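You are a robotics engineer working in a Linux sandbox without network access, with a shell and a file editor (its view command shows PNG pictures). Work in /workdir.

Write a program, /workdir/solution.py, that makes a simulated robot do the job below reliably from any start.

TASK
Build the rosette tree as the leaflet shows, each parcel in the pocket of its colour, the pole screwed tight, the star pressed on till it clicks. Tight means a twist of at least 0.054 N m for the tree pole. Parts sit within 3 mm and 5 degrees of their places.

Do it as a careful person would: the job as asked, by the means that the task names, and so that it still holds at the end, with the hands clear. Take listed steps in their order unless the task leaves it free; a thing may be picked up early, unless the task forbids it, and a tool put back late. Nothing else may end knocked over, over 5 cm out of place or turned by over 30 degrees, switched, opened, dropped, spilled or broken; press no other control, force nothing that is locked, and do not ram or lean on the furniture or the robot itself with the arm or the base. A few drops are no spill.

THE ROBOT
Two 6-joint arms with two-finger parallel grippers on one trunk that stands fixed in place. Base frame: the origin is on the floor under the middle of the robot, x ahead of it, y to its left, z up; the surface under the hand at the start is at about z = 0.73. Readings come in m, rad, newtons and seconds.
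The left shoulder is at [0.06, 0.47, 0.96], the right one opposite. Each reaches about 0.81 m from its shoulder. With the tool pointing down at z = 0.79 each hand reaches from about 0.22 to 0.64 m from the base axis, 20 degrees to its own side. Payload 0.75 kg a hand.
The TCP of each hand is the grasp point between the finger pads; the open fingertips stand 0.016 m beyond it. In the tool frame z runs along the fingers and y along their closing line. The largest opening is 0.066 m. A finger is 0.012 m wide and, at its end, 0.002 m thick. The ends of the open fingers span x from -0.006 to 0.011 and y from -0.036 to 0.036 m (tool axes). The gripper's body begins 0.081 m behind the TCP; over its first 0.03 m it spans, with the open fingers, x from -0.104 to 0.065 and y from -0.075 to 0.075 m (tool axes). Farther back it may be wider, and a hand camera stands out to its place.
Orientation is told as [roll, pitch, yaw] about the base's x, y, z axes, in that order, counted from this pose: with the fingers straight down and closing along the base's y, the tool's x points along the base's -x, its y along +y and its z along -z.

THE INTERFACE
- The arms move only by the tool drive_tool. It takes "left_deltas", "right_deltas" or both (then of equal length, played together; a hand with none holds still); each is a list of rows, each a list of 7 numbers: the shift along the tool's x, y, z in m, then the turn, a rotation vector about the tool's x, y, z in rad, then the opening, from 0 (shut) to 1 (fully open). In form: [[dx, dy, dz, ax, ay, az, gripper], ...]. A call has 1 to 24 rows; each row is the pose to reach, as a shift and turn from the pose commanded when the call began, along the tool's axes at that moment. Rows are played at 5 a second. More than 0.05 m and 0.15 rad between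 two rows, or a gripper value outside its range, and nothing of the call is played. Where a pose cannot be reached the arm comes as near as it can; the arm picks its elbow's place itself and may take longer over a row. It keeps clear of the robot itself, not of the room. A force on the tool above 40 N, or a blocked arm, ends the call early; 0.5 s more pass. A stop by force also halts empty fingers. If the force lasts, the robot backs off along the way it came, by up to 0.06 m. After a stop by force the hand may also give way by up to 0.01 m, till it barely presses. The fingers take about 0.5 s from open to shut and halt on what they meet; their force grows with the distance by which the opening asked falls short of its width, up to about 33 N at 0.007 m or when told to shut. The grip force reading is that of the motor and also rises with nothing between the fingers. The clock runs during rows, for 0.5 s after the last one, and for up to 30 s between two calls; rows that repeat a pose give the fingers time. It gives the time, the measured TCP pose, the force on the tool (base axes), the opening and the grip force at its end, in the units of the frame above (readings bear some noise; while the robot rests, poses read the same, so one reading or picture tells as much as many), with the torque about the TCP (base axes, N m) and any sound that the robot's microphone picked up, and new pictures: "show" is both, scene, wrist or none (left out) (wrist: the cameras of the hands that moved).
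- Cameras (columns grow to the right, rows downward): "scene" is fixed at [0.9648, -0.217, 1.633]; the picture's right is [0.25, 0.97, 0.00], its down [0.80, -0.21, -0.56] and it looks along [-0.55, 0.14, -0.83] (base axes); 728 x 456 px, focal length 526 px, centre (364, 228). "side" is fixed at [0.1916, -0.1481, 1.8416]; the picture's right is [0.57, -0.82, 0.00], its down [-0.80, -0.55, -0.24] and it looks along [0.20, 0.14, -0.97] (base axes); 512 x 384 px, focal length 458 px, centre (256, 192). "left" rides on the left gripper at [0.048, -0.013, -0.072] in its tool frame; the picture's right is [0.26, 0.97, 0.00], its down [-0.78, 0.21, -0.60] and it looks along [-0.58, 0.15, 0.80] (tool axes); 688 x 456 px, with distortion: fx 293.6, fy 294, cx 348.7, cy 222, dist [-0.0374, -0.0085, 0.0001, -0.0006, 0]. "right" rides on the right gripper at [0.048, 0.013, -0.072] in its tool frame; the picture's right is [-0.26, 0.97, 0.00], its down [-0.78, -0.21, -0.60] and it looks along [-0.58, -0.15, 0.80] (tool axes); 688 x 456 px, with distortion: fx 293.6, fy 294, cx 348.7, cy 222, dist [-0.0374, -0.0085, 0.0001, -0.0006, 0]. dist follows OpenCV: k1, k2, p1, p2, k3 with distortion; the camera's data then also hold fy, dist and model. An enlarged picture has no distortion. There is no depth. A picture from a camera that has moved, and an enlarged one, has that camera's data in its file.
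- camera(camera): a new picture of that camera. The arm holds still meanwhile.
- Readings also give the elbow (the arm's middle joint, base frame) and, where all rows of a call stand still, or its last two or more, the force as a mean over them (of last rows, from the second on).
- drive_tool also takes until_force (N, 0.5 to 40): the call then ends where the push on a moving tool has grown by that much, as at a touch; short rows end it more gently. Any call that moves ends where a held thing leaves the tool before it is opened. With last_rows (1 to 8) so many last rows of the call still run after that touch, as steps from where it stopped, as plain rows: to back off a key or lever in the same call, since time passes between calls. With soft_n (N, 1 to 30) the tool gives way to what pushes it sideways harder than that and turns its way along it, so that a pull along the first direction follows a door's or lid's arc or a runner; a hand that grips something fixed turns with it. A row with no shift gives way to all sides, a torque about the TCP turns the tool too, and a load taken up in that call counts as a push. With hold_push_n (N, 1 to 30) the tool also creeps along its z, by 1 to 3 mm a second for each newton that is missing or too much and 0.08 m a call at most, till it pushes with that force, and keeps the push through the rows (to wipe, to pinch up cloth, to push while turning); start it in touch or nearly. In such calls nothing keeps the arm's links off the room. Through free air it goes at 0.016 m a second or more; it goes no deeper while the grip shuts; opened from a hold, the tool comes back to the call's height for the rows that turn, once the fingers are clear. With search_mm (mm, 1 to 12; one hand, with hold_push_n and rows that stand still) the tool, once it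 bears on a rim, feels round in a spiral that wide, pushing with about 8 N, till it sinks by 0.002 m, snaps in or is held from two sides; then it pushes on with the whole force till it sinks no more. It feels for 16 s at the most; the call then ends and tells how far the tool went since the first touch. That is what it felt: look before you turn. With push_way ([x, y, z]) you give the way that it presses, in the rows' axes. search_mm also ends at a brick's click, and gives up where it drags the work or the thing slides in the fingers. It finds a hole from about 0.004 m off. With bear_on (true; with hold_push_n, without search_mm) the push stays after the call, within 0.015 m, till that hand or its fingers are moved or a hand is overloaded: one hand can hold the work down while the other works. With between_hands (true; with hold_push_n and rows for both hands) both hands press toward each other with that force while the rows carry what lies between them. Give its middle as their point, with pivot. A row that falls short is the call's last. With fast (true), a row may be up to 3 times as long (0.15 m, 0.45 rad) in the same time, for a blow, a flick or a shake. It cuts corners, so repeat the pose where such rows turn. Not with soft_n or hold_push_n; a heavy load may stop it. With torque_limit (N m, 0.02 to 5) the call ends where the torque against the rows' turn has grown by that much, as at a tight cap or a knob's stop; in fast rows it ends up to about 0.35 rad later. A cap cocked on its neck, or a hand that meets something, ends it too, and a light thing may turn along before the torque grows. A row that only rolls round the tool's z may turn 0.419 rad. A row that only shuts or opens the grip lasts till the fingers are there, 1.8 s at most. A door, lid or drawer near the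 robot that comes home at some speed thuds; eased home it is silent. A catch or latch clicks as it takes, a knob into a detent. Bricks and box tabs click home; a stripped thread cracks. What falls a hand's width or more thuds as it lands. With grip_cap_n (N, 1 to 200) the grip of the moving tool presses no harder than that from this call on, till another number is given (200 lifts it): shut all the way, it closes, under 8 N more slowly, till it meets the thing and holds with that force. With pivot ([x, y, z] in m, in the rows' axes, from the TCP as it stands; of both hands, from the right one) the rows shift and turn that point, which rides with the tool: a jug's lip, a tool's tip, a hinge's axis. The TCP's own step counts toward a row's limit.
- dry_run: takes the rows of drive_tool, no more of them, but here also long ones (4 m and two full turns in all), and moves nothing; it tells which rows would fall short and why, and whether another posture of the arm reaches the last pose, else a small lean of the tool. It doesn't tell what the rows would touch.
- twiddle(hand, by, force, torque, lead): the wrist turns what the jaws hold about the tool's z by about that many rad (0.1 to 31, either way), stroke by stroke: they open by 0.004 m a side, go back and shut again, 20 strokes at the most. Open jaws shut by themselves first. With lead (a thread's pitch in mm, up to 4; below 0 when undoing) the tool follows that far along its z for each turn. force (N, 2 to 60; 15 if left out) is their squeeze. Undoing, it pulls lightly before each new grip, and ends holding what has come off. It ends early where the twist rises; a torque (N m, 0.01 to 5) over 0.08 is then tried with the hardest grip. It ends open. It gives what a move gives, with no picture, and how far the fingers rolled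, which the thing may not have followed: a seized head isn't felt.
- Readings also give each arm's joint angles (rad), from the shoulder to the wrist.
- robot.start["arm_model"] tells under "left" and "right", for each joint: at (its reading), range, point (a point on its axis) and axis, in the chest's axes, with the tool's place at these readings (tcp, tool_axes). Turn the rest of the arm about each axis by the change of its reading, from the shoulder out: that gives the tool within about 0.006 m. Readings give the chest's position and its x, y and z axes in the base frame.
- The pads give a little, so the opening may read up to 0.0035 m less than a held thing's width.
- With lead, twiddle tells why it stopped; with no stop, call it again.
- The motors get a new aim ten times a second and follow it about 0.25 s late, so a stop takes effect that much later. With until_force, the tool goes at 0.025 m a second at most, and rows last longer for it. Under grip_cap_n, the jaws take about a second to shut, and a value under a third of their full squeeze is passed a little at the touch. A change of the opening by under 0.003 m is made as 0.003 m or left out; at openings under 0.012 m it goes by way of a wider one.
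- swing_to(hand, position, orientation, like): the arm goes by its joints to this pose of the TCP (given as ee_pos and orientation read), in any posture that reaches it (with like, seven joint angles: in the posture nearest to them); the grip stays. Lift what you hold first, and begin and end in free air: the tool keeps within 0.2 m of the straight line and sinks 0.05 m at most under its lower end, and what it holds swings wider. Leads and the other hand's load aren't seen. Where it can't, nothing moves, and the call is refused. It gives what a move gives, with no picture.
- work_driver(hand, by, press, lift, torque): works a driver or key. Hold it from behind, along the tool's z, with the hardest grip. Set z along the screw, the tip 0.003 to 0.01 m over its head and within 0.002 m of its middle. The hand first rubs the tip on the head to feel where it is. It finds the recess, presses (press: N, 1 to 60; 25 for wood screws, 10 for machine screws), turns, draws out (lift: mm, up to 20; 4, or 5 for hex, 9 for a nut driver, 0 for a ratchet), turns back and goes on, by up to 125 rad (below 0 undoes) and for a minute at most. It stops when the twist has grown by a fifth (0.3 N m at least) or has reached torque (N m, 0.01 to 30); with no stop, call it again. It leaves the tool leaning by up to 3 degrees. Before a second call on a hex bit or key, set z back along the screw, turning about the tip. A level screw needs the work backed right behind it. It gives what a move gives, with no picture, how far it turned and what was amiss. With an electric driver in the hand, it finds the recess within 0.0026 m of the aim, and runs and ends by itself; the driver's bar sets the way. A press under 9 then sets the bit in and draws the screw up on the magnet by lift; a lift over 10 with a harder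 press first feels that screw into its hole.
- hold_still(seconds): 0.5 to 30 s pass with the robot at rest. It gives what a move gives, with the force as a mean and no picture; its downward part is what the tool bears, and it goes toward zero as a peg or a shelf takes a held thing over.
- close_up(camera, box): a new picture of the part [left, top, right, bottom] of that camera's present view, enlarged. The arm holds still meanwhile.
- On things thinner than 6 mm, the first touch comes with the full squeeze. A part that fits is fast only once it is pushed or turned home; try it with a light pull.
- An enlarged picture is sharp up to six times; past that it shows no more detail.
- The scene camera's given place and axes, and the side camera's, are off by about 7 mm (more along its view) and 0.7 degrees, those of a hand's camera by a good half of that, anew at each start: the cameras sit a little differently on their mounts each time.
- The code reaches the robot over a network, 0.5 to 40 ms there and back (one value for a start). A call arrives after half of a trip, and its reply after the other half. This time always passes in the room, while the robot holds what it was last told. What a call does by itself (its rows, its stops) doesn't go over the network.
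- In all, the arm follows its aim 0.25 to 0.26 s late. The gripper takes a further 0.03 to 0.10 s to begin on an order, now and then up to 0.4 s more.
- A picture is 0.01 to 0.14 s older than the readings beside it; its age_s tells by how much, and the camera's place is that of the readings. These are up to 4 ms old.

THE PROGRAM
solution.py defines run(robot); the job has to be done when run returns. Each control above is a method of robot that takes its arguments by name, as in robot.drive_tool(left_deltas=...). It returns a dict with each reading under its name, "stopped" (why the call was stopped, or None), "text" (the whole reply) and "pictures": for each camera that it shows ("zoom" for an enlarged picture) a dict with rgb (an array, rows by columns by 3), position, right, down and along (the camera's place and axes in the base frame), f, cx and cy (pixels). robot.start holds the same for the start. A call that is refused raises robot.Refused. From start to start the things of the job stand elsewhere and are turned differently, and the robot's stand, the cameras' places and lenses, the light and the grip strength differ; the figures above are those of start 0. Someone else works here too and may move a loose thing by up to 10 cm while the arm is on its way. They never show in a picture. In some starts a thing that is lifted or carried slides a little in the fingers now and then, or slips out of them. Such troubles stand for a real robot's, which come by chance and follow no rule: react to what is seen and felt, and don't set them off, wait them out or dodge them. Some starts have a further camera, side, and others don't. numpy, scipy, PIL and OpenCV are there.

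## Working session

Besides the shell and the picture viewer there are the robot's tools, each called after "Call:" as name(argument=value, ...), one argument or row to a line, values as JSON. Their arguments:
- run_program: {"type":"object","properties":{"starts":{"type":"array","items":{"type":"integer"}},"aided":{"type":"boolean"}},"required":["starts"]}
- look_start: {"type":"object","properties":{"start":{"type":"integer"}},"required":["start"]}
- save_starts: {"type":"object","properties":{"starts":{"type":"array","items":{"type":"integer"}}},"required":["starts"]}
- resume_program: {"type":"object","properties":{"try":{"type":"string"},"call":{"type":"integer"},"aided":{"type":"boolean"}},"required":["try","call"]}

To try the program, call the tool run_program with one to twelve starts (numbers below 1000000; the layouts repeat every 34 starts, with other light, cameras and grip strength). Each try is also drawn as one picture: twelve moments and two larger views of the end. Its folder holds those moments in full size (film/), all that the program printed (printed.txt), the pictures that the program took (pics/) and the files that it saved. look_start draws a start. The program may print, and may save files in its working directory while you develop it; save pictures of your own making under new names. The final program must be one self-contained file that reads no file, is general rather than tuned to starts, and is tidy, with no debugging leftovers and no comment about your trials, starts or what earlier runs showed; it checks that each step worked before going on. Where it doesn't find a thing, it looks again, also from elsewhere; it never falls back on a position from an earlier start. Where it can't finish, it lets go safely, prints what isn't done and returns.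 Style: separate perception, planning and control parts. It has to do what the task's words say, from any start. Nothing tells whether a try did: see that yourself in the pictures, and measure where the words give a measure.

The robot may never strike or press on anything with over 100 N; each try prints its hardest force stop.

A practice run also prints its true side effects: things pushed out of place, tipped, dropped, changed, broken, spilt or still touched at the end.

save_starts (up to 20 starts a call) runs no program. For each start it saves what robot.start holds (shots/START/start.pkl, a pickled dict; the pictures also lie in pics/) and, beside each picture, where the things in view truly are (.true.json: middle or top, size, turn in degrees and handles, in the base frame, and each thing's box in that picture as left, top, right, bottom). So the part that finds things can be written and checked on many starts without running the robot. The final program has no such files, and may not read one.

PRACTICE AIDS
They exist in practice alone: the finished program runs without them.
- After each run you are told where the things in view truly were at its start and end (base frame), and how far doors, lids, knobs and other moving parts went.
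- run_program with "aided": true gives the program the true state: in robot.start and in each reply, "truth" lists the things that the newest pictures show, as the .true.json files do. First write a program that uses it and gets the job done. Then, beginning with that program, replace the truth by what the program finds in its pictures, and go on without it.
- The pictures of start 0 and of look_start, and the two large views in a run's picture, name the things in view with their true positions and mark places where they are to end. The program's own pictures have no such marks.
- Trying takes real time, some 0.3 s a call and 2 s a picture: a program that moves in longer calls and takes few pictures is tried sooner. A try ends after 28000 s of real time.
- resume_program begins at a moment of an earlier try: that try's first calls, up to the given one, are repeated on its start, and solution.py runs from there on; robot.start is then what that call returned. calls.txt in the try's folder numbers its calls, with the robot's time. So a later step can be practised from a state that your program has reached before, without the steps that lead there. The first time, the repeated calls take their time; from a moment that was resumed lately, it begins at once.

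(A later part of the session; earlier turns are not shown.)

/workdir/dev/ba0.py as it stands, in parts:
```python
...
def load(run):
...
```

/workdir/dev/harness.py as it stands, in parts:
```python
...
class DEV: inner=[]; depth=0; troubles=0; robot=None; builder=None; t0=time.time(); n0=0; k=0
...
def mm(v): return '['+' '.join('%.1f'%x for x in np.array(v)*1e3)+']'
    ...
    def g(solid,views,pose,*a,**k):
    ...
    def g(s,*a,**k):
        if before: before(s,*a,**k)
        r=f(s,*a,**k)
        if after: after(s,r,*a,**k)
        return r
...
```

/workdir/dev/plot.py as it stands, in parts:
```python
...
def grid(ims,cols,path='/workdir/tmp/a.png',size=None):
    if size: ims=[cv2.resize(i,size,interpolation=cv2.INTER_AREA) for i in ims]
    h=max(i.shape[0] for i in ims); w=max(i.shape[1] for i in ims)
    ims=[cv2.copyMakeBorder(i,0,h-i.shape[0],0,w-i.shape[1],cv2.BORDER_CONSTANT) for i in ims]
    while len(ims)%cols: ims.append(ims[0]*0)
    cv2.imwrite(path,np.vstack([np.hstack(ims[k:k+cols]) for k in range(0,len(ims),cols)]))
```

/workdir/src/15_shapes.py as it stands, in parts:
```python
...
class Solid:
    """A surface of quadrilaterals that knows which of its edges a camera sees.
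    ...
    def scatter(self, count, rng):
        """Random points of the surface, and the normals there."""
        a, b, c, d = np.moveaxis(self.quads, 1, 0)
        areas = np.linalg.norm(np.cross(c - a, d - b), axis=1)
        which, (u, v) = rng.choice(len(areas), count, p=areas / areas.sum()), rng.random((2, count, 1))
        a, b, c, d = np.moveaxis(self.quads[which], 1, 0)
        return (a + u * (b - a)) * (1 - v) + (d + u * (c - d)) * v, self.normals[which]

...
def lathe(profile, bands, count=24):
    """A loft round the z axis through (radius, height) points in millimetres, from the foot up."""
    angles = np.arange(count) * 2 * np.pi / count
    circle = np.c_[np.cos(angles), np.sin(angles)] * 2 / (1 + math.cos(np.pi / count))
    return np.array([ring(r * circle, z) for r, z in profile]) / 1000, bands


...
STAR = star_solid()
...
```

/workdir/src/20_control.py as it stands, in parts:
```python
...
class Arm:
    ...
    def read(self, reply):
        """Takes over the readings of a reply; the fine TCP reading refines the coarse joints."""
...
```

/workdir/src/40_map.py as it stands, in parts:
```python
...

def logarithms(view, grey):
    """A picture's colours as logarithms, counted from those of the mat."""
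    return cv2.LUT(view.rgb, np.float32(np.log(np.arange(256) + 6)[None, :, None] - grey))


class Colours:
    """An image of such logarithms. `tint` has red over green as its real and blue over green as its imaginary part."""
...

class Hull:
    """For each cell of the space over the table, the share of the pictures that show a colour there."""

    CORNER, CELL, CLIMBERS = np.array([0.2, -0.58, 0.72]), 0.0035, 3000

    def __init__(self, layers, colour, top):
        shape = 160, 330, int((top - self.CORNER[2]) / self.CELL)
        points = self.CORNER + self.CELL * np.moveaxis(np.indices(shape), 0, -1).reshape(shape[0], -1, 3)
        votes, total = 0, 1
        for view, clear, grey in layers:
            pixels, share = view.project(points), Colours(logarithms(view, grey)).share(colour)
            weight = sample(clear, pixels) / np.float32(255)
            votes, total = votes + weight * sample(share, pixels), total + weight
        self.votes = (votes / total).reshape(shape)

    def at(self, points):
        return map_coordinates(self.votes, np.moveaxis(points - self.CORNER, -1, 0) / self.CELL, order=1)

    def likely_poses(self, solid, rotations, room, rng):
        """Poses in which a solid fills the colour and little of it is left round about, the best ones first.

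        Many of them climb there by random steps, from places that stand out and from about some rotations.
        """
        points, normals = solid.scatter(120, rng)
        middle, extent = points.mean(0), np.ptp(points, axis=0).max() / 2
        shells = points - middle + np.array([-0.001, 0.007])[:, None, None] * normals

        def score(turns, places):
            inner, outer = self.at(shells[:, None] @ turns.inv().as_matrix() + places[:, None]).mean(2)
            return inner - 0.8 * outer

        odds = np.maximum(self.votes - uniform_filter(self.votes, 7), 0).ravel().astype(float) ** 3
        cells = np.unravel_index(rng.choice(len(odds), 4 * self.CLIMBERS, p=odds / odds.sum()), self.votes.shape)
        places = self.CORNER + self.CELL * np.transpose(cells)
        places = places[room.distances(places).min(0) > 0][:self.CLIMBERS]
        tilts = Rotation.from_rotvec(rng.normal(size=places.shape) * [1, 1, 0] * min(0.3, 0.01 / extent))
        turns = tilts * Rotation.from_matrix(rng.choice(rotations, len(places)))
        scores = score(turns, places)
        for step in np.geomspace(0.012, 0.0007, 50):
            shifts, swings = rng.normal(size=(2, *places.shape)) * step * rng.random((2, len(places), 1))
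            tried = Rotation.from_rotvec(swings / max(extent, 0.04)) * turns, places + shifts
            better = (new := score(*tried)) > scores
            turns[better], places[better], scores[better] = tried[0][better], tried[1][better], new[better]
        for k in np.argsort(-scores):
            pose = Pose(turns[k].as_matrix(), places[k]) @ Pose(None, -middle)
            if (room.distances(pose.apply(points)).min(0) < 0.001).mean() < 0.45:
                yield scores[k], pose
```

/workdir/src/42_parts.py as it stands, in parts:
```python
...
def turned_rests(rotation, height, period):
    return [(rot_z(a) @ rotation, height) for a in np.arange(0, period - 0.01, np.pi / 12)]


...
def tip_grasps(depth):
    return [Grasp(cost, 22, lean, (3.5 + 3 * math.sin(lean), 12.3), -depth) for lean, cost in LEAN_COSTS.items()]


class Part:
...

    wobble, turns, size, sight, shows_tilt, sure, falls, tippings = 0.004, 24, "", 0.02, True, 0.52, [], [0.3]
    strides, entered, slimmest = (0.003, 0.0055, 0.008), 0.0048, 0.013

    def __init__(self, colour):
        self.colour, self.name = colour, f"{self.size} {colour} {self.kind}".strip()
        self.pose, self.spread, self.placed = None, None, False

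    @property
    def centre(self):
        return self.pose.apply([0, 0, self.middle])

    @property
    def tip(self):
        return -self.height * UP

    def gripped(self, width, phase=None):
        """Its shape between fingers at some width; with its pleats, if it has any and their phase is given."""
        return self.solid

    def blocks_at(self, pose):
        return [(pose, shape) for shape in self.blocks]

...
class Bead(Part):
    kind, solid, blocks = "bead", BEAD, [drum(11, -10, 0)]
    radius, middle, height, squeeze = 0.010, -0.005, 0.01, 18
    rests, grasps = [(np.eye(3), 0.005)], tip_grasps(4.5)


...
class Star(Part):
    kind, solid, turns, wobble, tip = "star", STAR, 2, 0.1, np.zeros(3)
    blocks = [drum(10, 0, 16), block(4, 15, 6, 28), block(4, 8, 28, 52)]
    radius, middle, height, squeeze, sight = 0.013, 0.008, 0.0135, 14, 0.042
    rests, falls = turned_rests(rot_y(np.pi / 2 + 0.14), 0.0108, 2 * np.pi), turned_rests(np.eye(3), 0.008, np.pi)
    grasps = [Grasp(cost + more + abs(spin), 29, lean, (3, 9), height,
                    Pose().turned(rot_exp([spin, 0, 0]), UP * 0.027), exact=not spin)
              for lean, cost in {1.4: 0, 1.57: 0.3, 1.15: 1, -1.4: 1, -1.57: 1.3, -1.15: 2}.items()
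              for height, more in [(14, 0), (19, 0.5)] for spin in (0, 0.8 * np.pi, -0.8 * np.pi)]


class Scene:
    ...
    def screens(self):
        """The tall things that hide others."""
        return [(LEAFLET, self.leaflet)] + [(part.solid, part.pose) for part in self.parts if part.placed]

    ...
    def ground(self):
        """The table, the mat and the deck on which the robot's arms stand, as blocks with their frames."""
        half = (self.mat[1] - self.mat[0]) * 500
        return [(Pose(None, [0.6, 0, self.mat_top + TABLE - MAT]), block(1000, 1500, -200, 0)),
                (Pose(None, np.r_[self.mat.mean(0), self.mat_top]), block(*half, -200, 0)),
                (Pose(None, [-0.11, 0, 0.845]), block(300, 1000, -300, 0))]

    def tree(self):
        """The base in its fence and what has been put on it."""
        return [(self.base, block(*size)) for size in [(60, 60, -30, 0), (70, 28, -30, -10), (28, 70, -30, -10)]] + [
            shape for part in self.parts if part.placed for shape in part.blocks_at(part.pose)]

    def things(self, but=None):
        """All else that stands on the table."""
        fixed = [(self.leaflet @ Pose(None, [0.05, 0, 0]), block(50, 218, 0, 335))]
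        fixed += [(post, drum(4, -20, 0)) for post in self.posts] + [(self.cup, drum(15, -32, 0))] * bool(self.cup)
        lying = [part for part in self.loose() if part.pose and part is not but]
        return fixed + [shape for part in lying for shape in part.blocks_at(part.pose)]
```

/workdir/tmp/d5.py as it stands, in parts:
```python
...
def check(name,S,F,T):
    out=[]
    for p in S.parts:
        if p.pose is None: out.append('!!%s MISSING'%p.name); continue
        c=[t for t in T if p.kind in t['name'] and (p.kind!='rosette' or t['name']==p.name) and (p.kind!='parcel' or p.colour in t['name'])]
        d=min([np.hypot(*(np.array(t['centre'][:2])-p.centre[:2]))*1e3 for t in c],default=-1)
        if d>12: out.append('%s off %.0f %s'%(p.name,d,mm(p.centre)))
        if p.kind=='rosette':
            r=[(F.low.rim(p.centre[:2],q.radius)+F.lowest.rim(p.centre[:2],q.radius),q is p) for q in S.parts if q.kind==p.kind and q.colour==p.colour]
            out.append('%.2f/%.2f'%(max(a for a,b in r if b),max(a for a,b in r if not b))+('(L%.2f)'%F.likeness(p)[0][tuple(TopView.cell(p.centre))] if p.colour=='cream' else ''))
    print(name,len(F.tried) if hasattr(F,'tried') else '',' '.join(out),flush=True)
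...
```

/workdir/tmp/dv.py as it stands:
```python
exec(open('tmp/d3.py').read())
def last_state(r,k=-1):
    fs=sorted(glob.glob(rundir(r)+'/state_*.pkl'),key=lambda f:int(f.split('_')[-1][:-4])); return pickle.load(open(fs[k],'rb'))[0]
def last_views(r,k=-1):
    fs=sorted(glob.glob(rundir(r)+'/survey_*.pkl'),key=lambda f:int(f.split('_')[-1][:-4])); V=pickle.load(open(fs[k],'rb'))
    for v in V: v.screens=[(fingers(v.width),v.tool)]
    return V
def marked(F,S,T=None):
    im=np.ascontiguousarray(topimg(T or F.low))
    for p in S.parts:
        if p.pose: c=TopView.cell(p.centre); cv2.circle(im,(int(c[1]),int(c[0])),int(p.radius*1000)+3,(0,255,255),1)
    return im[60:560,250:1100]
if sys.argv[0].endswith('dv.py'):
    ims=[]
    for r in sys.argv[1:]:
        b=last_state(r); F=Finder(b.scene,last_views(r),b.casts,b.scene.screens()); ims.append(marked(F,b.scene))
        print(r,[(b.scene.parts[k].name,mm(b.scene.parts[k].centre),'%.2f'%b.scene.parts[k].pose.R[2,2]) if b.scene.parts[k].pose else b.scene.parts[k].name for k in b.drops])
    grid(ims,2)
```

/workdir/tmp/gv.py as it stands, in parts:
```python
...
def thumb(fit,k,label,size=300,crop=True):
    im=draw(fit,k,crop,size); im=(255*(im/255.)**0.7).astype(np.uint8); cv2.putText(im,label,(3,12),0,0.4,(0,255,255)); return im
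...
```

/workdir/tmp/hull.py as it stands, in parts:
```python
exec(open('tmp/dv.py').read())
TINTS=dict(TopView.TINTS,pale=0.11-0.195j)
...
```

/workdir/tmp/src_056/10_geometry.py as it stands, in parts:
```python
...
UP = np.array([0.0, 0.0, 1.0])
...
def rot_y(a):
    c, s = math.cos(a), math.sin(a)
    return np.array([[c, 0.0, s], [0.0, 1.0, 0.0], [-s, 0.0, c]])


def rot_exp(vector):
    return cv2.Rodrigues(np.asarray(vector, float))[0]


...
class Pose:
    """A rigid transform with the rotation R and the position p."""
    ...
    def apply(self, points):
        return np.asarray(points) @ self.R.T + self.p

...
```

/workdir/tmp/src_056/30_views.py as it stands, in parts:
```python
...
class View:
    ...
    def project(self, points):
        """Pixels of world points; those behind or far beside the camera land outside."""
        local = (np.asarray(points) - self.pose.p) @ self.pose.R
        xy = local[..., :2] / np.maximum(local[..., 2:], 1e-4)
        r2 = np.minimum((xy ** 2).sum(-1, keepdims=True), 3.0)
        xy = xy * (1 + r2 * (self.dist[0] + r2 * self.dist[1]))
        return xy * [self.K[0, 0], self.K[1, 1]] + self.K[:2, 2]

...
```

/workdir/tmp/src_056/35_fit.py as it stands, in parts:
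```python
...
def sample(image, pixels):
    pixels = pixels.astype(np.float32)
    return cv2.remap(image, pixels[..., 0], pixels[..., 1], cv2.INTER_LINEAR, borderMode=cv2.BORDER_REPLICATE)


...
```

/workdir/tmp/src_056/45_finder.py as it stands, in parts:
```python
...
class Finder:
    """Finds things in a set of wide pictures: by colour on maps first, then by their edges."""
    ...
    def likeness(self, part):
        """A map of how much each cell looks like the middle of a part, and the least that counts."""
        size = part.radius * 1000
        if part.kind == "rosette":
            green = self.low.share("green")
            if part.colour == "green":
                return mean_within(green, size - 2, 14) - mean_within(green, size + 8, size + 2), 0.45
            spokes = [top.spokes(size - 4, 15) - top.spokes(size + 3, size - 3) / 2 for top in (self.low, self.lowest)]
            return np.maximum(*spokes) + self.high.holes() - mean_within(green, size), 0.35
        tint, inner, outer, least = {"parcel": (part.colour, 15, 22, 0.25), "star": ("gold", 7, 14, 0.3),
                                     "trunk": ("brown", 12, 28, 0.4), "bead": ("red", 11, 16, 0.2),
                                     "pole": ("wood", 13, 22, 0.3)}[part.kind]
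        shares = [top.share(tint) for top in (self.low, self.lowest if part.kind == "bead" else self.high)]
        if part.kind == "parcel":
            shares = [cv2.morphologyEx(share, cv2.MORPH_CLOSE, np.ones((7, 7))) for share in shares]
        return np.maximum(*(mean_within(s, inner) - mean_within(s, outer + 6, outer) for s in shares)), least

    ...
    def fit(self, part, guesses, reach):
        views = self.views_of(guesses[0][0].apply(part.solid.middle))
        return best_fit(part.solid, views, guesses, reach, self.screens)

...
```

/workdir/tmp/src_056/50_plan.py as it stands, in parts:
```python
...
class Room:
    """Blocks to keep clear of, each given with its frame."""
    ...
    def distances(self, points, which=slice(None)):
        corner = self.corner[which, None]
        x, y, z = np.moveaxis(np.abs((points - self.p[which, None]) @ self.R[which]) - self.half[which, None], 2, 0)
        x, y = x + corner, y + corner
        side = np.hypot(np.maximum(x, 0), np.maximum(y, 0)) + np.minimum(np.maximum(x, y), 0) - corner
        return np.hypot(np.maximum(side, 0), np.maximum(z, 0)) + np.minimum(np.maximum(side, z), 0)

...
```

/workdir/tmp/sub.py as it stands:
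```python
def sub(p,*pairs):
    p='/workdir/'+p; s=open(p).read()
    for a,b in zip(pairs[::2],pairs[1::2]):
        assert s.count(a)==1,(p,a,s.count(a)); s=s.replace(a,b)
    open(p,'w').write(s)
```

```bash
cd /workdir && cat > tmp/ed.py <<'E'
exec(open('tmp/sub.py').read())
sub('src/40_map.py',
'''        return map_coordinates(self.votes, np.moveaxis(points - self.CORNER, -1, 0) / self.CELL, order=1)
''','''        cells = np.moveaxis(points - self.CORNER, -1, 0) / self.CELL
        return map_coordinates(self.votes, cells, order=1, mode="nearest")
''',
'''        shells = points - middle + np.array([-0.001, 0.007])[:, None, None] * normals
''','''        shells = points - middle + np.array([-0.003, 0.004])[:, None, None] * normals
''',
'''            inner, outer = self.at(shells[:, None] @ turns.inv().as_matrix() + places[:, None]).mean(2)
            return inner - 0.8 * outer
''','''            back = turns.inv().as_matrix()
            inner, outer = self.at(shells[:, None] @ back + places[:, None])
            return np.average(inner - outer, axis=1, weights=(1.001 - (back[..., 2] @ normals.T) ** 2) ** 2)
''')
sub('src/42_parts.py',
'''    def gripped(self, width, phase=None):
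        """Its shape between''','''    @property
    def coloured(self):
        """The shape by whose colour it stands out."""
        return self.solid

    def gripped(self, width, phase=None):
        """Its shape between''',
'''    def gripped(self, width, phase=None):
        solid = self.solid if''','''    @property
    def coloured(self):
        radius, foot, _ = self.pleats
        return Solid(lathe([(radius, -foot), (radius, 5.4 - foot)], ["card"]))

    def gripped(self, width, phase=None):
        solid = self.solid if''',
'''    rests, grasps = [(np.eye(3), 0.005)], tip_grasps(4.5)
''','''    rests, falls = [(np.eye(3), 0.005)], turned_rests(rot_y(np.pi / 2), 0.011, np.pi)
    grasps = tip_grasps(4.5)
''')
E
python3 tmp/ed.py; cat > tmp/h4.py <<'E'
exec(open('tmp/dv.py').read())
TINT={'cream':'pale','gold':'pale','wooden':'pale','brown':'dark'}
BAD={'104':['little cream rosette'],'107':['little cream rosette','wooden pole'],'110':[],'113':['brown trunk']}
def setup(r):
    b=last_state(r); S=b.scene; F=Finder(S,last_views(r),b.casts,S.screens()); S.cup=last_state(r,-2).scene.cup
    for p in S.parts:
        if p.pose and (p.name in BAD[r[-3:]] or p.pose.p[0]>0.8): p.pose=None
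    return b,S,F
if sys.argv[0].endswith('h4.py'):
  ims=[]
  for r in sys.argv[1:]:
    b,S,F=setup(r)
    for p in sorted([S.parts[k] for k in b.drops]+[S.parts[5]]*(r[-3:]=='110'),key=lambda p:Finder.ORDER.index(p.kind)):
        was,p.pose=p.pose,None
        t=time.time(); H=Hull(F.layers,TINT.get(p.colour,p.colour),0.83); t1=time.time()
        room=Room(S.ground()+S.tree()+S.things()); rng=np.random.default_rng(0)
        P=list(itertools.islice(H.likely_poses(p.coloured,[R for R,_ in p.rests+p.falls],room,rng),1500)); t2=time.time()
        groups=[]
        for s,pose in P:
            c=pose.apply(p.solid.middle); g=next((g for g in groups if np.linalg.norm(g[0]-c)<0.012),None)
            if g: g[2].append(pose)
            else: groups.append((c,s,[pose]))
        out=[]
        for c,s,poses in groups[:4]:
            f=F.fit(p,[(q,[0.005]*3+[0.15]*3) for q in poses[:100]],0.006); out.append((f,s,c,len(poses)))
        print(r[-3:],p.name[:12],mm(was.apply(p.solid.middle)) if was else '',' | '.join('%.2f s%.2f n%d %s d%.0f z%.2f'%(s,f.support,n,np.round(f.pose.apply(p.solid.middle)*1e3).astype(int),1e3*np.linalg.norm(f.pose.apply(p.solid.middle)-c),f.pose.R[2,2]) for f,s,c,n in out[:3]),flush=True)
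        f=max(out,key=lambda o:o[0].support*o[1])[0]; ims+= [thumb(f,j,r[-3:]+p.name+' %.2f'%f.support,200) for j in range(1)]
        p.pose=f.pose if f.support>p.sure else was
  pickle.dump(ims,open('tmp/ims%s.pkl'%sys.argv[1][-3:],'wb'))
E
cat > tmp/h4.sh <<'E'
(OMP_NUM_THREADS=1 python3 tmp/h4.py 056_start104 056_start107 > tmp/o1.txt 2>&1 &  OMP_NUM_THREADS=1 python3 tmp/h4.py 056_start110 056_start113 > tmp/o2.txt 2>&1; wait); cat tmp/o1.txt tmp/o2.txt
python3 -c "
exec(open('tmp/pre.py').read()); grid(sum([pickle.load(open('tmp/ims%s.pkl'%k,'rb')) for k in (104,110)],[]),8)"
E
bash tmp/h4.sh
```

```text
104 blue parcel [611.9 -46.3 751.1] 0.33 s0.34 n151 [334  63 758] d13 z0.01 | 0.25 s0.28 n52 [336  69 770] d8 z0.99 | 0.24 s0.31 n39 [337  54 767] d5 z0.09
104 little cream  0.53 s0.48 n26 [479  26 777] d1 z1.00 | 0.35 s0.30 n7 [465  18 775] d13 z0.60 | 0.30 s0.35 n9 [473  19 785] d15 z0.49
104 tiny green r  0.42 s0.72 n120 [501 -33 776] d2 z1.00 | 0.37 s0.26 n15 [ 439 -317  755] d4 z0.36 | 0.35 s0.29 n2 [ 447 -158  758] d17 z0.03
104 gold star [433.1 -141.6 746.2] 0.32 s0.21 n17 [ 554 -161  748] d14 z-0.08 | 0.32 s0.26 n10 [ 588 -123  734] d7 z0.92 | 0.32 s0.24 n14 [ 573 -139  755] d6 z-0.48
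104 brown trunk [608.7 152.2 772.0] 0.24 s0.29 n46 [463 -48 769] d8 z0.87 | 0.20 s0.30 n12 [472 -55 749] d3 z-0.61 | 0.19 s0.22 n40 [457 -19 764] d12 z0.23
104 red bead [378.7 82.7 742.4] 0.47 s0.65 n150 [379  83 742] d2 z0.99 | 0.46 s0.55 n31 [349  -4 762] d1 z0.38 | 0.40 s0.50 n34 [334  -7 761] d2 z-0.25
104 red bead [500.5 255.5 741.2] 0.48 s0.53 n25 [349  -4 763] d2 z0.38 | 0.43 s0.69 n162 [500 255 741] d2 z0.99 | 0.42 s0.42 n27 [ 309 -135  762] d3 z0.35
104 wooden pole  0.50 s0.57 n6 [ 553 -231  741] d3 z-0.00 | 0.46 s0.47 n9 [ 570 -162  742] d5 z0.00 | 0.45 s0.49 n6 [ 558 -211  741] d3 z0.00
107 blue parcel [539.5 -241.6 752.6] 0.27 s0.57 n286 [ 543 -239  748] d13 z0.02 | 0.25 s0.30 n77 [278  47 771] d12 z0.99 | 0.24 s0.45 n66 [ 542 -246  757] d13 z0.68
107 little cream  0.53 s0.63 n21 [453 -29 779] d1 z1.00 | 0.29 s0.31 n7 [445 -25 791] d12 z0.98 | 0.27 s0.22 n5 [441 -18 793] d14 z0.74
107 huge cream r [537.5 -320.0 759.4] 0.38 s0.57 n15 [ 537 -320  760] d5 z1.00 | 0.23 s0.27 n1 [ 524 -315  780] d3 z0.98 | 0.18 s0.34 n4 [ 512 -326  787] d6 z0.85
107 gold star [386.8 -53.7 747.6] 0.33 s0.35 n19 [ 604 -334  739] d10 z0.77 | 0.33 s0.31 n39 [ 529 -155  740] d2 z0.65 | 0.31 s0.31 n3 [ 559 -218  735] d1 z0.64
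107 brown trunk [589.6 -24.4 749.4] 0.17 s0.34 n31 [409 -57 768] d6 z0.51 | 0.17 s0.27 n10 [400 -19 754] d4 z0.07 | 0.16 s0.24 n8 [410 -17 760] d16 z-0.15
107 red bead [334.1 -22.3 743.4] 0.48 s0.73 n163 [334 -22 743] d2 z1.00 | 0.43 s0.38 n24 [ 363 -134  765] d4 z0.66 | 0.41 s0.54 n190 [417 -59 763] d2 z0.90
107 red bead  0.46 s0.38 n23 [ 364 -135  762] d5 z0.42 | 0.42 s0.60 n187 [417 -59 765] d1 z0.99 | 0.41 s0.41 n19 [ 366 -142  761] d5 z0.27
107 wooden pole  0.36 s0.37 n1 [705 280 739] d8 z-0.01 | 0.35 s0.61 n3 [ 567 -248  747] d8 z-0.04 | 0.34 s0.52 n2 [ 240 -163  820] d4 z0.05
110 red parcel [365.6 -0.8 753.4] 0.31 s0.18 n76 [364 238 748] d4 z0.90 | 0.30 s0.19 n79 [344  56 746] d6 z-0.31 | 0.29 s0.28 n44 [489 111 748] d6 z0.10
110 large green  [522.6 -114.0 759.6] 0.58 s0.73 n75 [ 514 -112  771] d2 z0.97 | 0.33 s0.35 n5 [ 520 -108  766] d13 z0.99 | 0.32 s0.45 n38 [ 509 -110  780] d3 z0.97
110 tiny green r [450.0 -152.2 756.3] 0.39 s0.74 n64 [ 450 -152  756] d2 z0.99 | 0.36 s0.25 n19 [ 491 -105  772] d9 z0.68 | 0.35 s0.20 n11 [666 359 751] d17 z0.99
110 gold star [432.7 -186.4 748.4] 0.32 s0.22 n27 [ 299 -257  785] d8 z0.90 | 0.31 s0.17 n13 [ 299 -246  804] d3 z0.94 | 0.31 s0.33 n10 [ 606 -222  738] d5 z0.81
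110 brown trunk [549.7 218.0 774.0] 0.23 s0.27 n43 [469 -10 761] d7 z-0.27 | 0.22 s0.29 n26 [466 -38 765] d9 z-0.39 | 0.21 s0.33 n15 [453   5 752] d17 z-0.13
110 red bead [486.8 108.5 742.2] 0.45 s0.59 n40 [373   3 762] d3 z0.43 | 0.40 s0.43 n24 [357  -5 757] d5 z-0.30 | 0.39 s0.54 n23 [408 -48 762] d3 z0.29
110 wooden pole  0.49 s0.56 n9 [ 605 -241  748] d6 z0.01 | 0.48 s0.62 n9 [ 593 -180  746] d2 z0.03 | 0.45 s0.54 n5 [ 588 -157  749] d1 z-0.00
113 blue parcel [498.4 -2.9 778.5] 0.27 s0.54 n374 [496  -1 774] d7 z-0.05 | 0.23 s0.31 n126 [484 -41 767] d8 z-0.30 | 0.23 s0.30 n74 [356 -49 763] d10 z0.95
113 tiny green r [440.7 -125.5 761.6] 0.42 s0.27 n9 [ 432 -124  751] d13 z0.59 | 0.41 s0.60 n36 [ 443 -127  763] d9 z0.26 | 0.41 s0.51 n40 [ 437 -123  767] d16 z0.97
113 small green   0.47 s0.74 n61 [506 -88 777] d5 z0.93 | 0.33 s0.45 n61 [504 -87 781] d4 z0.96 | 0.29 s0.37 n27 [507 -79 775] d3 z0.31
113 gold star [333.8 -148.5 748.1] 0.32 s0.25 n17 [ 533 -198  759] d8 z-0.68 | 0.31 s0.25 n15 [ 550 -153  760] d7 z0.42 | 0.31 s0.24 n17 [ 545 -179  755] d6 z-0.71
113 brown trunk  0.24 s0.31 n58 [466 -18 765] d6 z-0.39 | 0.22 s0.25 n59 [466  -2 763] d6 z-0.57 | 0.21 s0.30 n34 [445  11 763] d9 z-0.08
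113 red bead [468.8 125.1 746.0] 0.46 s0.58 n77 [294 -18 774] d4 z-0.01 | 0.42 s0.48 n57 [300 -12 773] d14 z0.22 | 0.40 s0.58 n21 [511  79 765] d2 z0.53
113 red bead [551.0 215.7 749.3] 0.43 s0.78 n192 [549 216 751] d1 z0.03 | 0.42 s0.46 n46 [302 -10 764] d5 z0.19 | 0.41 s0.57 n22 [512  80 764] d2 z0.53
113 wooden pole  0.50 s0.66 n12 [ 552 -185  745] d2 z0.00 | 0.46 s0.60 n14 [ 540 -218  745] d6 z0.00 | 0.46 s0.58 n9 [ 559 -163  745] d4 z0.01
```

View /workdir/tmp/a.png

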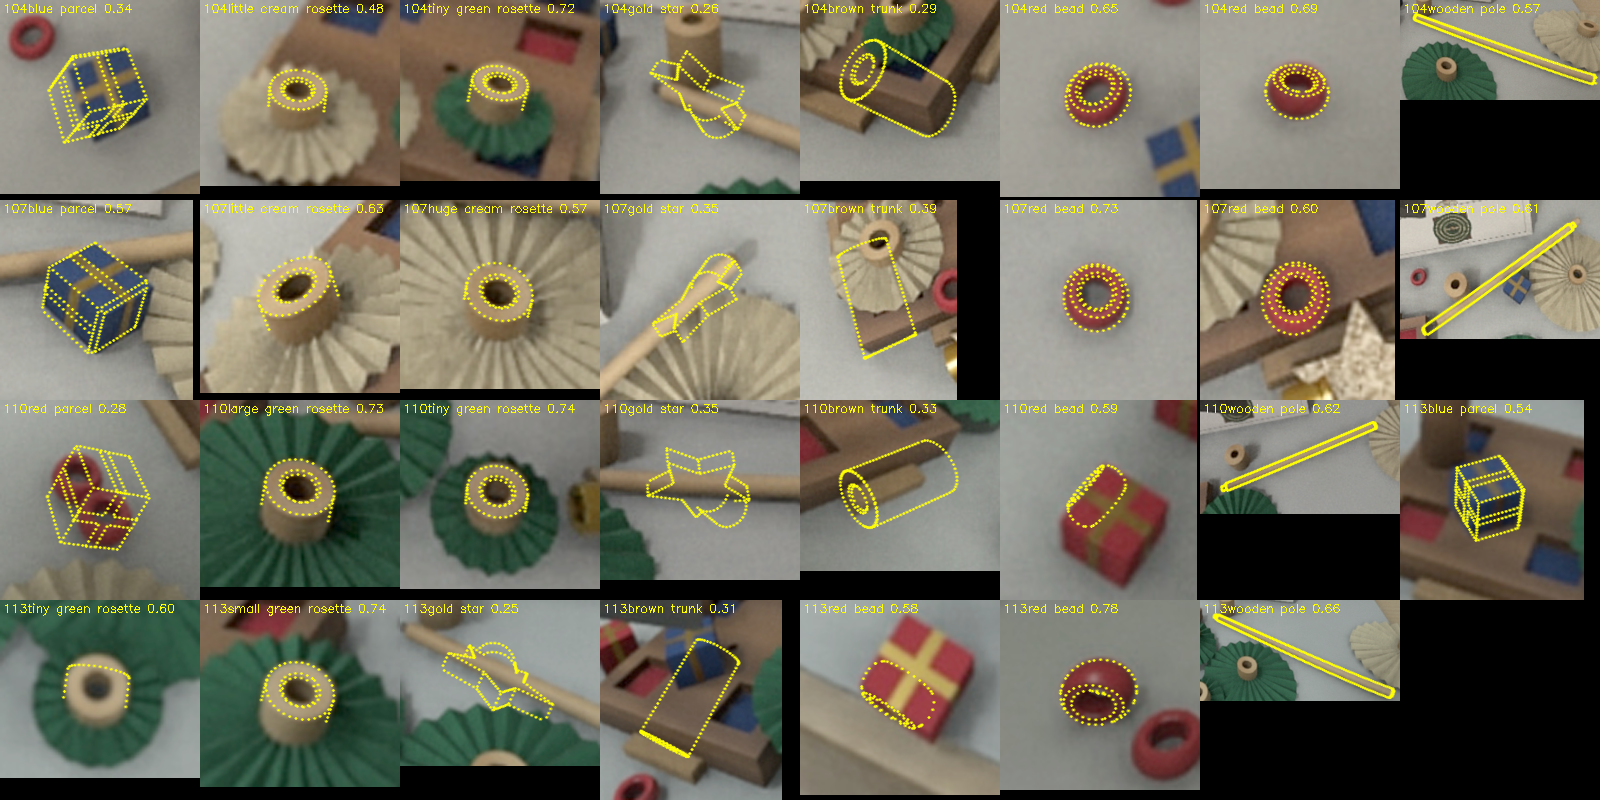

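```bash
cd /workdir && sed -n '/^class Hull/,$p' src/40_map.py && cat > tmp/ed.py <<'E'
exec(open('tmp/sub.py').read())
s=open('src/40_map.py').read(); s=s[:s.index('class Hull')]+'''class Hull:
    """For each cell of the space over the table, the share of the pictures that show a colour there."""

    CORNER, CELL, CLIMBERS = np.array([0.2, -0.58, 0.72]), 0.0035, 4000

    def __init__(self, layers, colour, top):
        shape = 160, 330, int((top - self.CORNER[2]) / self.CELL)
        points = self.CORNER + self.CELL * np.moveaxis(np.indices(shape), 0, -1).reshape(shape[0], -1, 3)
        votes, total = 0, 1
        for view, clear, grey in layers:
            pixels, share = view.project(points), closed(Colours(logarithms(view, grey)).share(colour))
            weight = sample(clear, pixels) / np.float32(255)
            votes, total = votes + weight * sample(share, pixels), total + weight
        self.votes = (votes / total).reshape(shape)

    def at(self, points):
        cells = np.moveaxis(points - self.CORNER, -1, 0) / self.CELL
        return map_coordinates(self.votes, cells, order=1, mode="nearest")

    def likely_poses(self, solid, rotations, room, rng):
        """Free poses in which the colour ends at a solid's upright walls, the best ones first.

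        Many of them climb there by random steps, from places that stand out and from about some rotations.
        """
        points, normals = solid.scatter(120, rng)
        middle, extent = points.mean(0), np.ptp(points, axis=0).max() / 2
        shells = points - middle + np.array([-0.003, 0.004])[:, None, None] * normals

        def score(turns, places):
            back = turns.inv().as_matrix()
            inner, outer = self.at(shells[:, None] @ back + places[:, None])
            return np.average(inner - outer, axis=1, weights=(1.001 - (back[..., 2] @ normals.T) ** 2) ** 2)

        odds = np.maximum(self.votes - uniform_filter(self.votes, 9), 0).ravel().astype(float) ** 3
        cells = np.unravel_index(rng.choice(len(odds), 8 * self.CLIMBERS, p=odds / odds.sum()), self.votes.shape)
        places = self.CORNER + self.CELL * np.transpose(cells)
        places = places[room.distances(places).min(0) > 0.003][:self.CLIMBERS]
        tilts = Rotation.from_rotvec(rng.normal(size=places.shape) * [1, 1, 0] * min(0.3, 0.01 / extent))
        turns = tilts * Rotation.from_matrix(rng.choice(rotations, len(places)))
        scores = score(turns, places)
        for step in np.geomspace(0.012, 0.0007, 50):
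            shifts, swings = rng.normal(size=(2, *places.shape)) * step * rng.random((2, len(places), 1))
            tried = Rotation.from_rotvec(swings / max(extent, 0.04)) * turns, places + shifts
            better = (new := score(*tried)) > scores
            turns[better], places[better], scores[better] = tried[0][better], tried[1][better], new[better]
        for k in np.argsort(-scores):
            if room.distances(places[k:k + 1]).min() > 0.6 * min(extent, 0.01):
                yield scores[k], Pose(turns[k].as_matrix(), places[k]) @ Pose(None, -middle)
'''
s=s.replace('''def logarithms(''','''def closed(share):
    """A share of some colour with narrow gaps, such as ribbons, filled in."""
    return cv2.morphologyEx(share, cv2.MORPH_CLOSE, np.ones((7, 7)))


def logarithms(''')
open('src/40_map.py','w').write(s)
sub('src/45_finder.py','''            shares = [cv2.morphologyEx(share, cv2.MORPH_CLOSE, np.ones((7, 7))) for share in shares]
''','''            shares = map(closed, shares)
''')
sub('src/42_parts.py','''    kind, solid, turns, wobble, tip = "star", STAR, 2, 0.1, np.zeros(3)
''','''    kind, solid, turns, wobble, tip, coloured = "star", STAR, 2, 0.1, np.zeros(3), Solid(STAR.lofts[1])
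''')
E
python3 tmp/ed.py; cat > tmp/h4.py <<'E'
exec(open('tmp/dv.py').read())
TINT={'cream':'pale','wooden':'pale'}
BAD={'104':['little cream rosette'],'107':['little cream rosette','wooden pole'],'110':[],'113':['brown trunk']}
def setup(r):
    b=last_state(r); S=b.scene; F=Finder(S,last_views(r),b.casts,S.screens()); S.cup=last_state(r,-2).scene.cup
    for p in S.parts:
        if p.pose and (p.name in BAD[r[-3:]] or p.pose.p[0]>0.8): p.pose=None
    return b,S,F
if sys.argv[0].endswith('h4.py'):
  ims=[]
  for r in sys.argv[1:]:
    b,S,F=setup(r)
    for p in sorted([S.parts[k] for k in b.drops]+[S.parts[5]]*(r[-3:]=='110'),key=lambda p:-1 if not p.pose else Finder.ORDER.index(p.kind)):
        was,p.pose=p.pose,None
        t=time.time(); H=Hull(F.layers,TINT.get(p.colour,p.colour),0.83); t1=time.time()
        room=Room(S.ground()+S.tree()+S.things()); rng=np.random.default_rng(0); RR=[R for R,_ in p.rests+p.falls]
        P=list(itertools.islice(H.likely_poses(p.coloured,RR,room,rng),2500)); t2=time.time()
        groups=[]
        for s,pose in P:
            c=pose.apply(p.coloured.middle); g=next((g for g in groups if np.linalg.norm(g[0]-c)<0.015),None)
            if g: g[2].append(pose)
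            else: groups.append((c,s,[pose]))
        out=[]
        for c,s,poses in groups[:6]:
            G=poses[:40]+[Pose(rot_exp(rng.normal(size=3)*[0.25,0.25,0.1])@RR[rng.integers(len(RR))],c+UP*rng.uniform(-0.012,0.004))@Pose(None,-p.coloured.middle) for _ in range(200)]
            f=F.fit(p,[(q,[0.005]*3+[0.15]*3) for q in G],0.006); out.append((f,s,c,len(poses)))
        k=max(range(len(out)),key=lambda k:out[k][0].support*out[k][1]**0.5)
        print(r[-3:],p.name[:12],np.round(was.apply(p.solid.middle)*1e3).astype(int) if was else '','%.0fs'%(time.time()-t),' '.join('*'*(j==k)+'%.2f/%.2f'%(s,f.support) for j,(f,s,c,n) in enumerate(out)),np.round(out[k][0].pose.apply(p.solid.middle)*1e3).astype(int),'z%.2f'%out[k][0].pose.R[2,2],flush=True)
        f=out[k][0]; ims+= [thumb(f,j,r[-3:]+p.name+' %.2f'%f.support,200) for j in range(1)]
        p.pose=f.pose if f.support>p.sure else was
  pickle.dump(ims,open('tmp/ims%s.pkl'%sys.argv[1][-3:],'wb'))
E
bash tmp/h4.sh
```

```text
class Hull:
    """For each cell of the space over the table, the share of the pictures that show a colour there."""

    CORNER, CELL, CLIMBERS = np.array([0.2, -0.58, 0.72]), 0.0035, 3000

    def __init__(self, layers, colour, top):
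        shape = 160, 330, int((top - self.CORNER[2]) / self.CELL)
        points = self.CORNER + self.CELL * np.moveaxis(np.indices(shape), 0, -1).reshape(shape[0], -1, 3)
        votes, total = 0, 1
        for view, clear, grey in layers:
            pixels, share = view.project(points), Colours(logarithms(view, grey)).share(colour)
            weight = sample(clear, pixels) / np.float32(255)
            votes, total = votes + weight * sample(share, pixels), total + weight
        self.votes = (votes / total).reshape(shape)

    def at(self, points):
        cells = np.moveaxis(points - self.CORNER, -1, 0) / self.CELL
        return map_coordinates(self.votes, cells, order=1, mode="nearest")

    def likely_poses(self, solid, rotations, room, rng):
        """Poses in which a solid fills the colour and little of it is left round about, the best ones first.

        Many of them climb there by random steps, from places that stand out and from about some rotations.
        """
        points, normals = solid.scatter(120, rng)
        middle, extent = points.mean(0), np.ptp(points, axis=0).max() / 2
        shells = points - middle + np.array([-0.003, 0.004])[:, None, None] * normals

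        def score(turns, places):
            back = turns.inv().as_matrix()
            inner, outer = self.at(shells[:, None] @ back + places[:, None])
            return np.average(inner - outer, axis=1, weights=(1.001 - (back[..., 2] @ normals.T) ** 2) ** 2)

        odds = np.maximum(self.votes - uniform_filter(self.votes, 7), 0).ravel().astype(float) ** 3
        cells = np.unravel_index(rng.choice(len(odds), 4 * self.CLIMBERS, p=odds / odds.sum()), self.votes.shape)
        places = self.CORNER + self.CELL * np.transpose(cells)
        places = places[room.distances(places).min(0) > 0][:self.CLIMBERS]
        tilts = Rotation.from_rotvec(rng.normal(size=places.shape) * [1, 1, 0] * min(0.3, 0.01 / extent))
        turns = tilts * Rotation.from_matrix(rng.choice(rotations, len(places)))
        scores = score(turns, places)
        for step in np.geomspace(0.012, 0.0007, 50):
            shifts, swings = rng.normal(size=(2, *places.shape)) * step * rng.random((2, len(places), 1))
            tried = Rotation.from_rotvec(swings / max(extent, 0.04)) * turns, places + shifts
            better = (new := score(*tried)) > scores
            turns[better], places[better], scores[better] = tried[0][better], tried[1][better], new[better]
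        for k in np.argsort(-scores):
            pose = Pose(turns[k].as_matrix(), places[k]) @ Pose(None, -middle)
            if (room.distances(pose.apply(points)).min(0) < 0.001).mean() < 0.45:
                yield scores[k], pose
104 little cream  18s *0.42/0.49 0.30/0.18 0.28/0.15 0.28/0.29 0.28/0.17 0.27/0.04 [479  26 778] z1.00
104 tiny green r  18s *0.41/0.73 0.34/0.37 0.33/0.40 0.32/0.25 0.32/0.29 0.31/0.39 [501 -33 776] z1.00
104 wooden pole  26s 0.50/0.54 *0.49/0.55 0.46/0.51 0.45/0.50 0.44/0.44 0.39/0.48 [ 553 -230  741] z-0.00
104 blue parcel [612 -46 751] 17s 0.29/0.35 0.24/0.28 *0.24/0.77 0.23/0.49 0.23/0.52 0.21/0.41 [612 -47 750] z1.00
104 gold star [ 433 -142  746] 22s *0.41/0.68 0.20/0.45 0.19/0.25 0.16/0.21 0.16/0.26 0.16/0.21 [ 433 -141  746] z-0.13
104 brown trunk [609 152 772] 22s 0.20/0.21 0.19/0.33 0.19/0.31 0.17/0.33 *0.17/0.66 0.16/0.36 [609 152 769] z1.00
104 red bead [379  83 742] 15s *0.39/0.67 0.31/0.52 0.30/0.39 0.30/0.60 0.30/0.58 0.30/0.52 [379  83 742] z1.00
104 red bead [500 256 741] 15s *0.36/0.73 0.32/0.51 0.30/0.62 0.30/0.39 0.30/0.41 0.30/0.54 [500 256 742] z0.99
107 little cream  17s *0.43/0.64 0.28/0.51 0.28/0.35 0.27/0.43 0.26/0.35 0.25/0.39 [452 -29 779] z1.00
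107 red bead  13s *0.35/0.65 0.28/0.51 0.26/0.47 0.26/0.48 0.25/0.72 0.25/0.47 [417 -58 765] z1.00
107 wooden pole  18s 0.37/0.46 0.36/0.41 *0.36/0.59 0.35/0.44 0.35/0.44 0.34/0.57 [ 560 -231  746] z-0.04
107 blue parcel [ 539 -242  753] 16s *0.32/0.88 0.28/0.54 0.24/0.89 0.23/0.35 0.23/0.30 0.22/0.40 [ 539 -242  753] z1.00
107 huge cream r [ 538 -320  759] 20s *0.43/0.59 0.28/0.55 0.19/0.36 0.19/0.44 0.18/0.34 0.17/0.28 [ 538 -320  759] z0.99
107 gold star [387 -54 748] 22s *0.42/0.35 0.20/0.33 0.17/0.24 0.15/0.20 0.15/0.37 0.13/0.19 [389 -55 748] z0.18
107 brown trunk [590 -24 749] 21s *0.19/0.44 0.18/0.26 0.18/0.32 0.17/0.30 0.16/0.33 0.15/0.32 [422 -99 765] z0.06
107 red bead [334 -22 743] 12s *0.38/0.73 0.27/0.48 0.26/0.49 0.26/0.42 0.25/0.50 0.24/0.48 [334 -22 744] z1.00
110 wooden pole  26s 0.49/0.56 *0.49/0.63 0.49/0.57 0.49/0.53 0.47/0.59 0.44/0.52 [ 600 -220  748] z-0.03
110 red parcel [366  -1 753] 20s *0.28/0.58 0.26/0.37 0.25/0.22 0.25/0.56 0.24/0.29 0.24/0.21 [363   2 752] z0.11
110 large green  [ 523 -114  760] 18s *0.57/0.74 0.29/0.74 0.28/0.68 0.27/0.27 0.26/0.55 0.26/0.37 [ 514 -112  771] z0.97
110 tiny green r [ 450 -152  756] 18s *0.37/0.74 0.32/0.70 0.31/0.39 0.31/0.39 0.31/0.27 0.31/0.24 [ 450 -152  756] z0.99
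110 gold star [ 433 -186  748] 22s *0.44/0.60 0.18/0.25 0.18/0.23 0.17/0.33 0.16/0.27 0.14/0.22 [ 433 -186  748] z-0.14
110 brown trunk [550 218 774] 22s 0.21/0.26 *0.21/0.82 0.20/0.31 0.20/0.32 0.19/0.20 0.19/0.29 [550 218 774] z1.00
110 red bead [487 109 742] 18s *0.29/0.64 0.27/0.50 0.26/0.60 0.24/0.34 0.23/0.63 0.23/0.32 [487 109 742] z1.00
113 small green   18s *0.46/0.73 0.30/0.42 0.28/0.34 0.27/0.36 0.26/0.26 0.26/0.72 [506 -88 777] z0.93
113 brown trunk  21s 0.20/0.38 0.19/0.35 *0.17/0.42 0.17/0.38 0.16/0.30 0.16/0.23 [504  30 770] z-0.52
113 wooden pole  26s 0.49/0.64 *0.49/0.66 0.44/0.56 0.41/0.43 0.41/0.60 0.38/0.58 [ 536 -226  746] z-0.00
113 blue parcel [498  -3 779] 18s *0.30/0.72 0.27/0.59 0.25/0.39 0.22/0.33 0.21/0.38 0.20/0.40 [498  -2 778] z1.00
113 tiny green r [ 441 -126  762] 17s *0.42/0.66 0.33/0.22 0.31/0.26 0.30/0.25 0.30/0.35 0.29/0.33 [ 440 -125  762] z0.99
113 gold star [ 334 -148  748] 19s *0.43/0.40 0.28/0.34 0.23/0.29 0.22/0.31 0.21/0.25 0.20/0.28 [ 332 -149  745] z-0.08
113 red bead [469 125 746] 13s 0.38/0.56 0.34/0.67 0.34/0.63 *0.32/0.71 0.31/0.60 0.30/0.61 [310 -20 777] z0.28
113 red bead [551 216 749] 14s *0.42/0.77 0.37/0.60 0.35/0.65 0.33/0.55 0.31/0.49 0.31/0.63 [549 216 751] z0.02
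```

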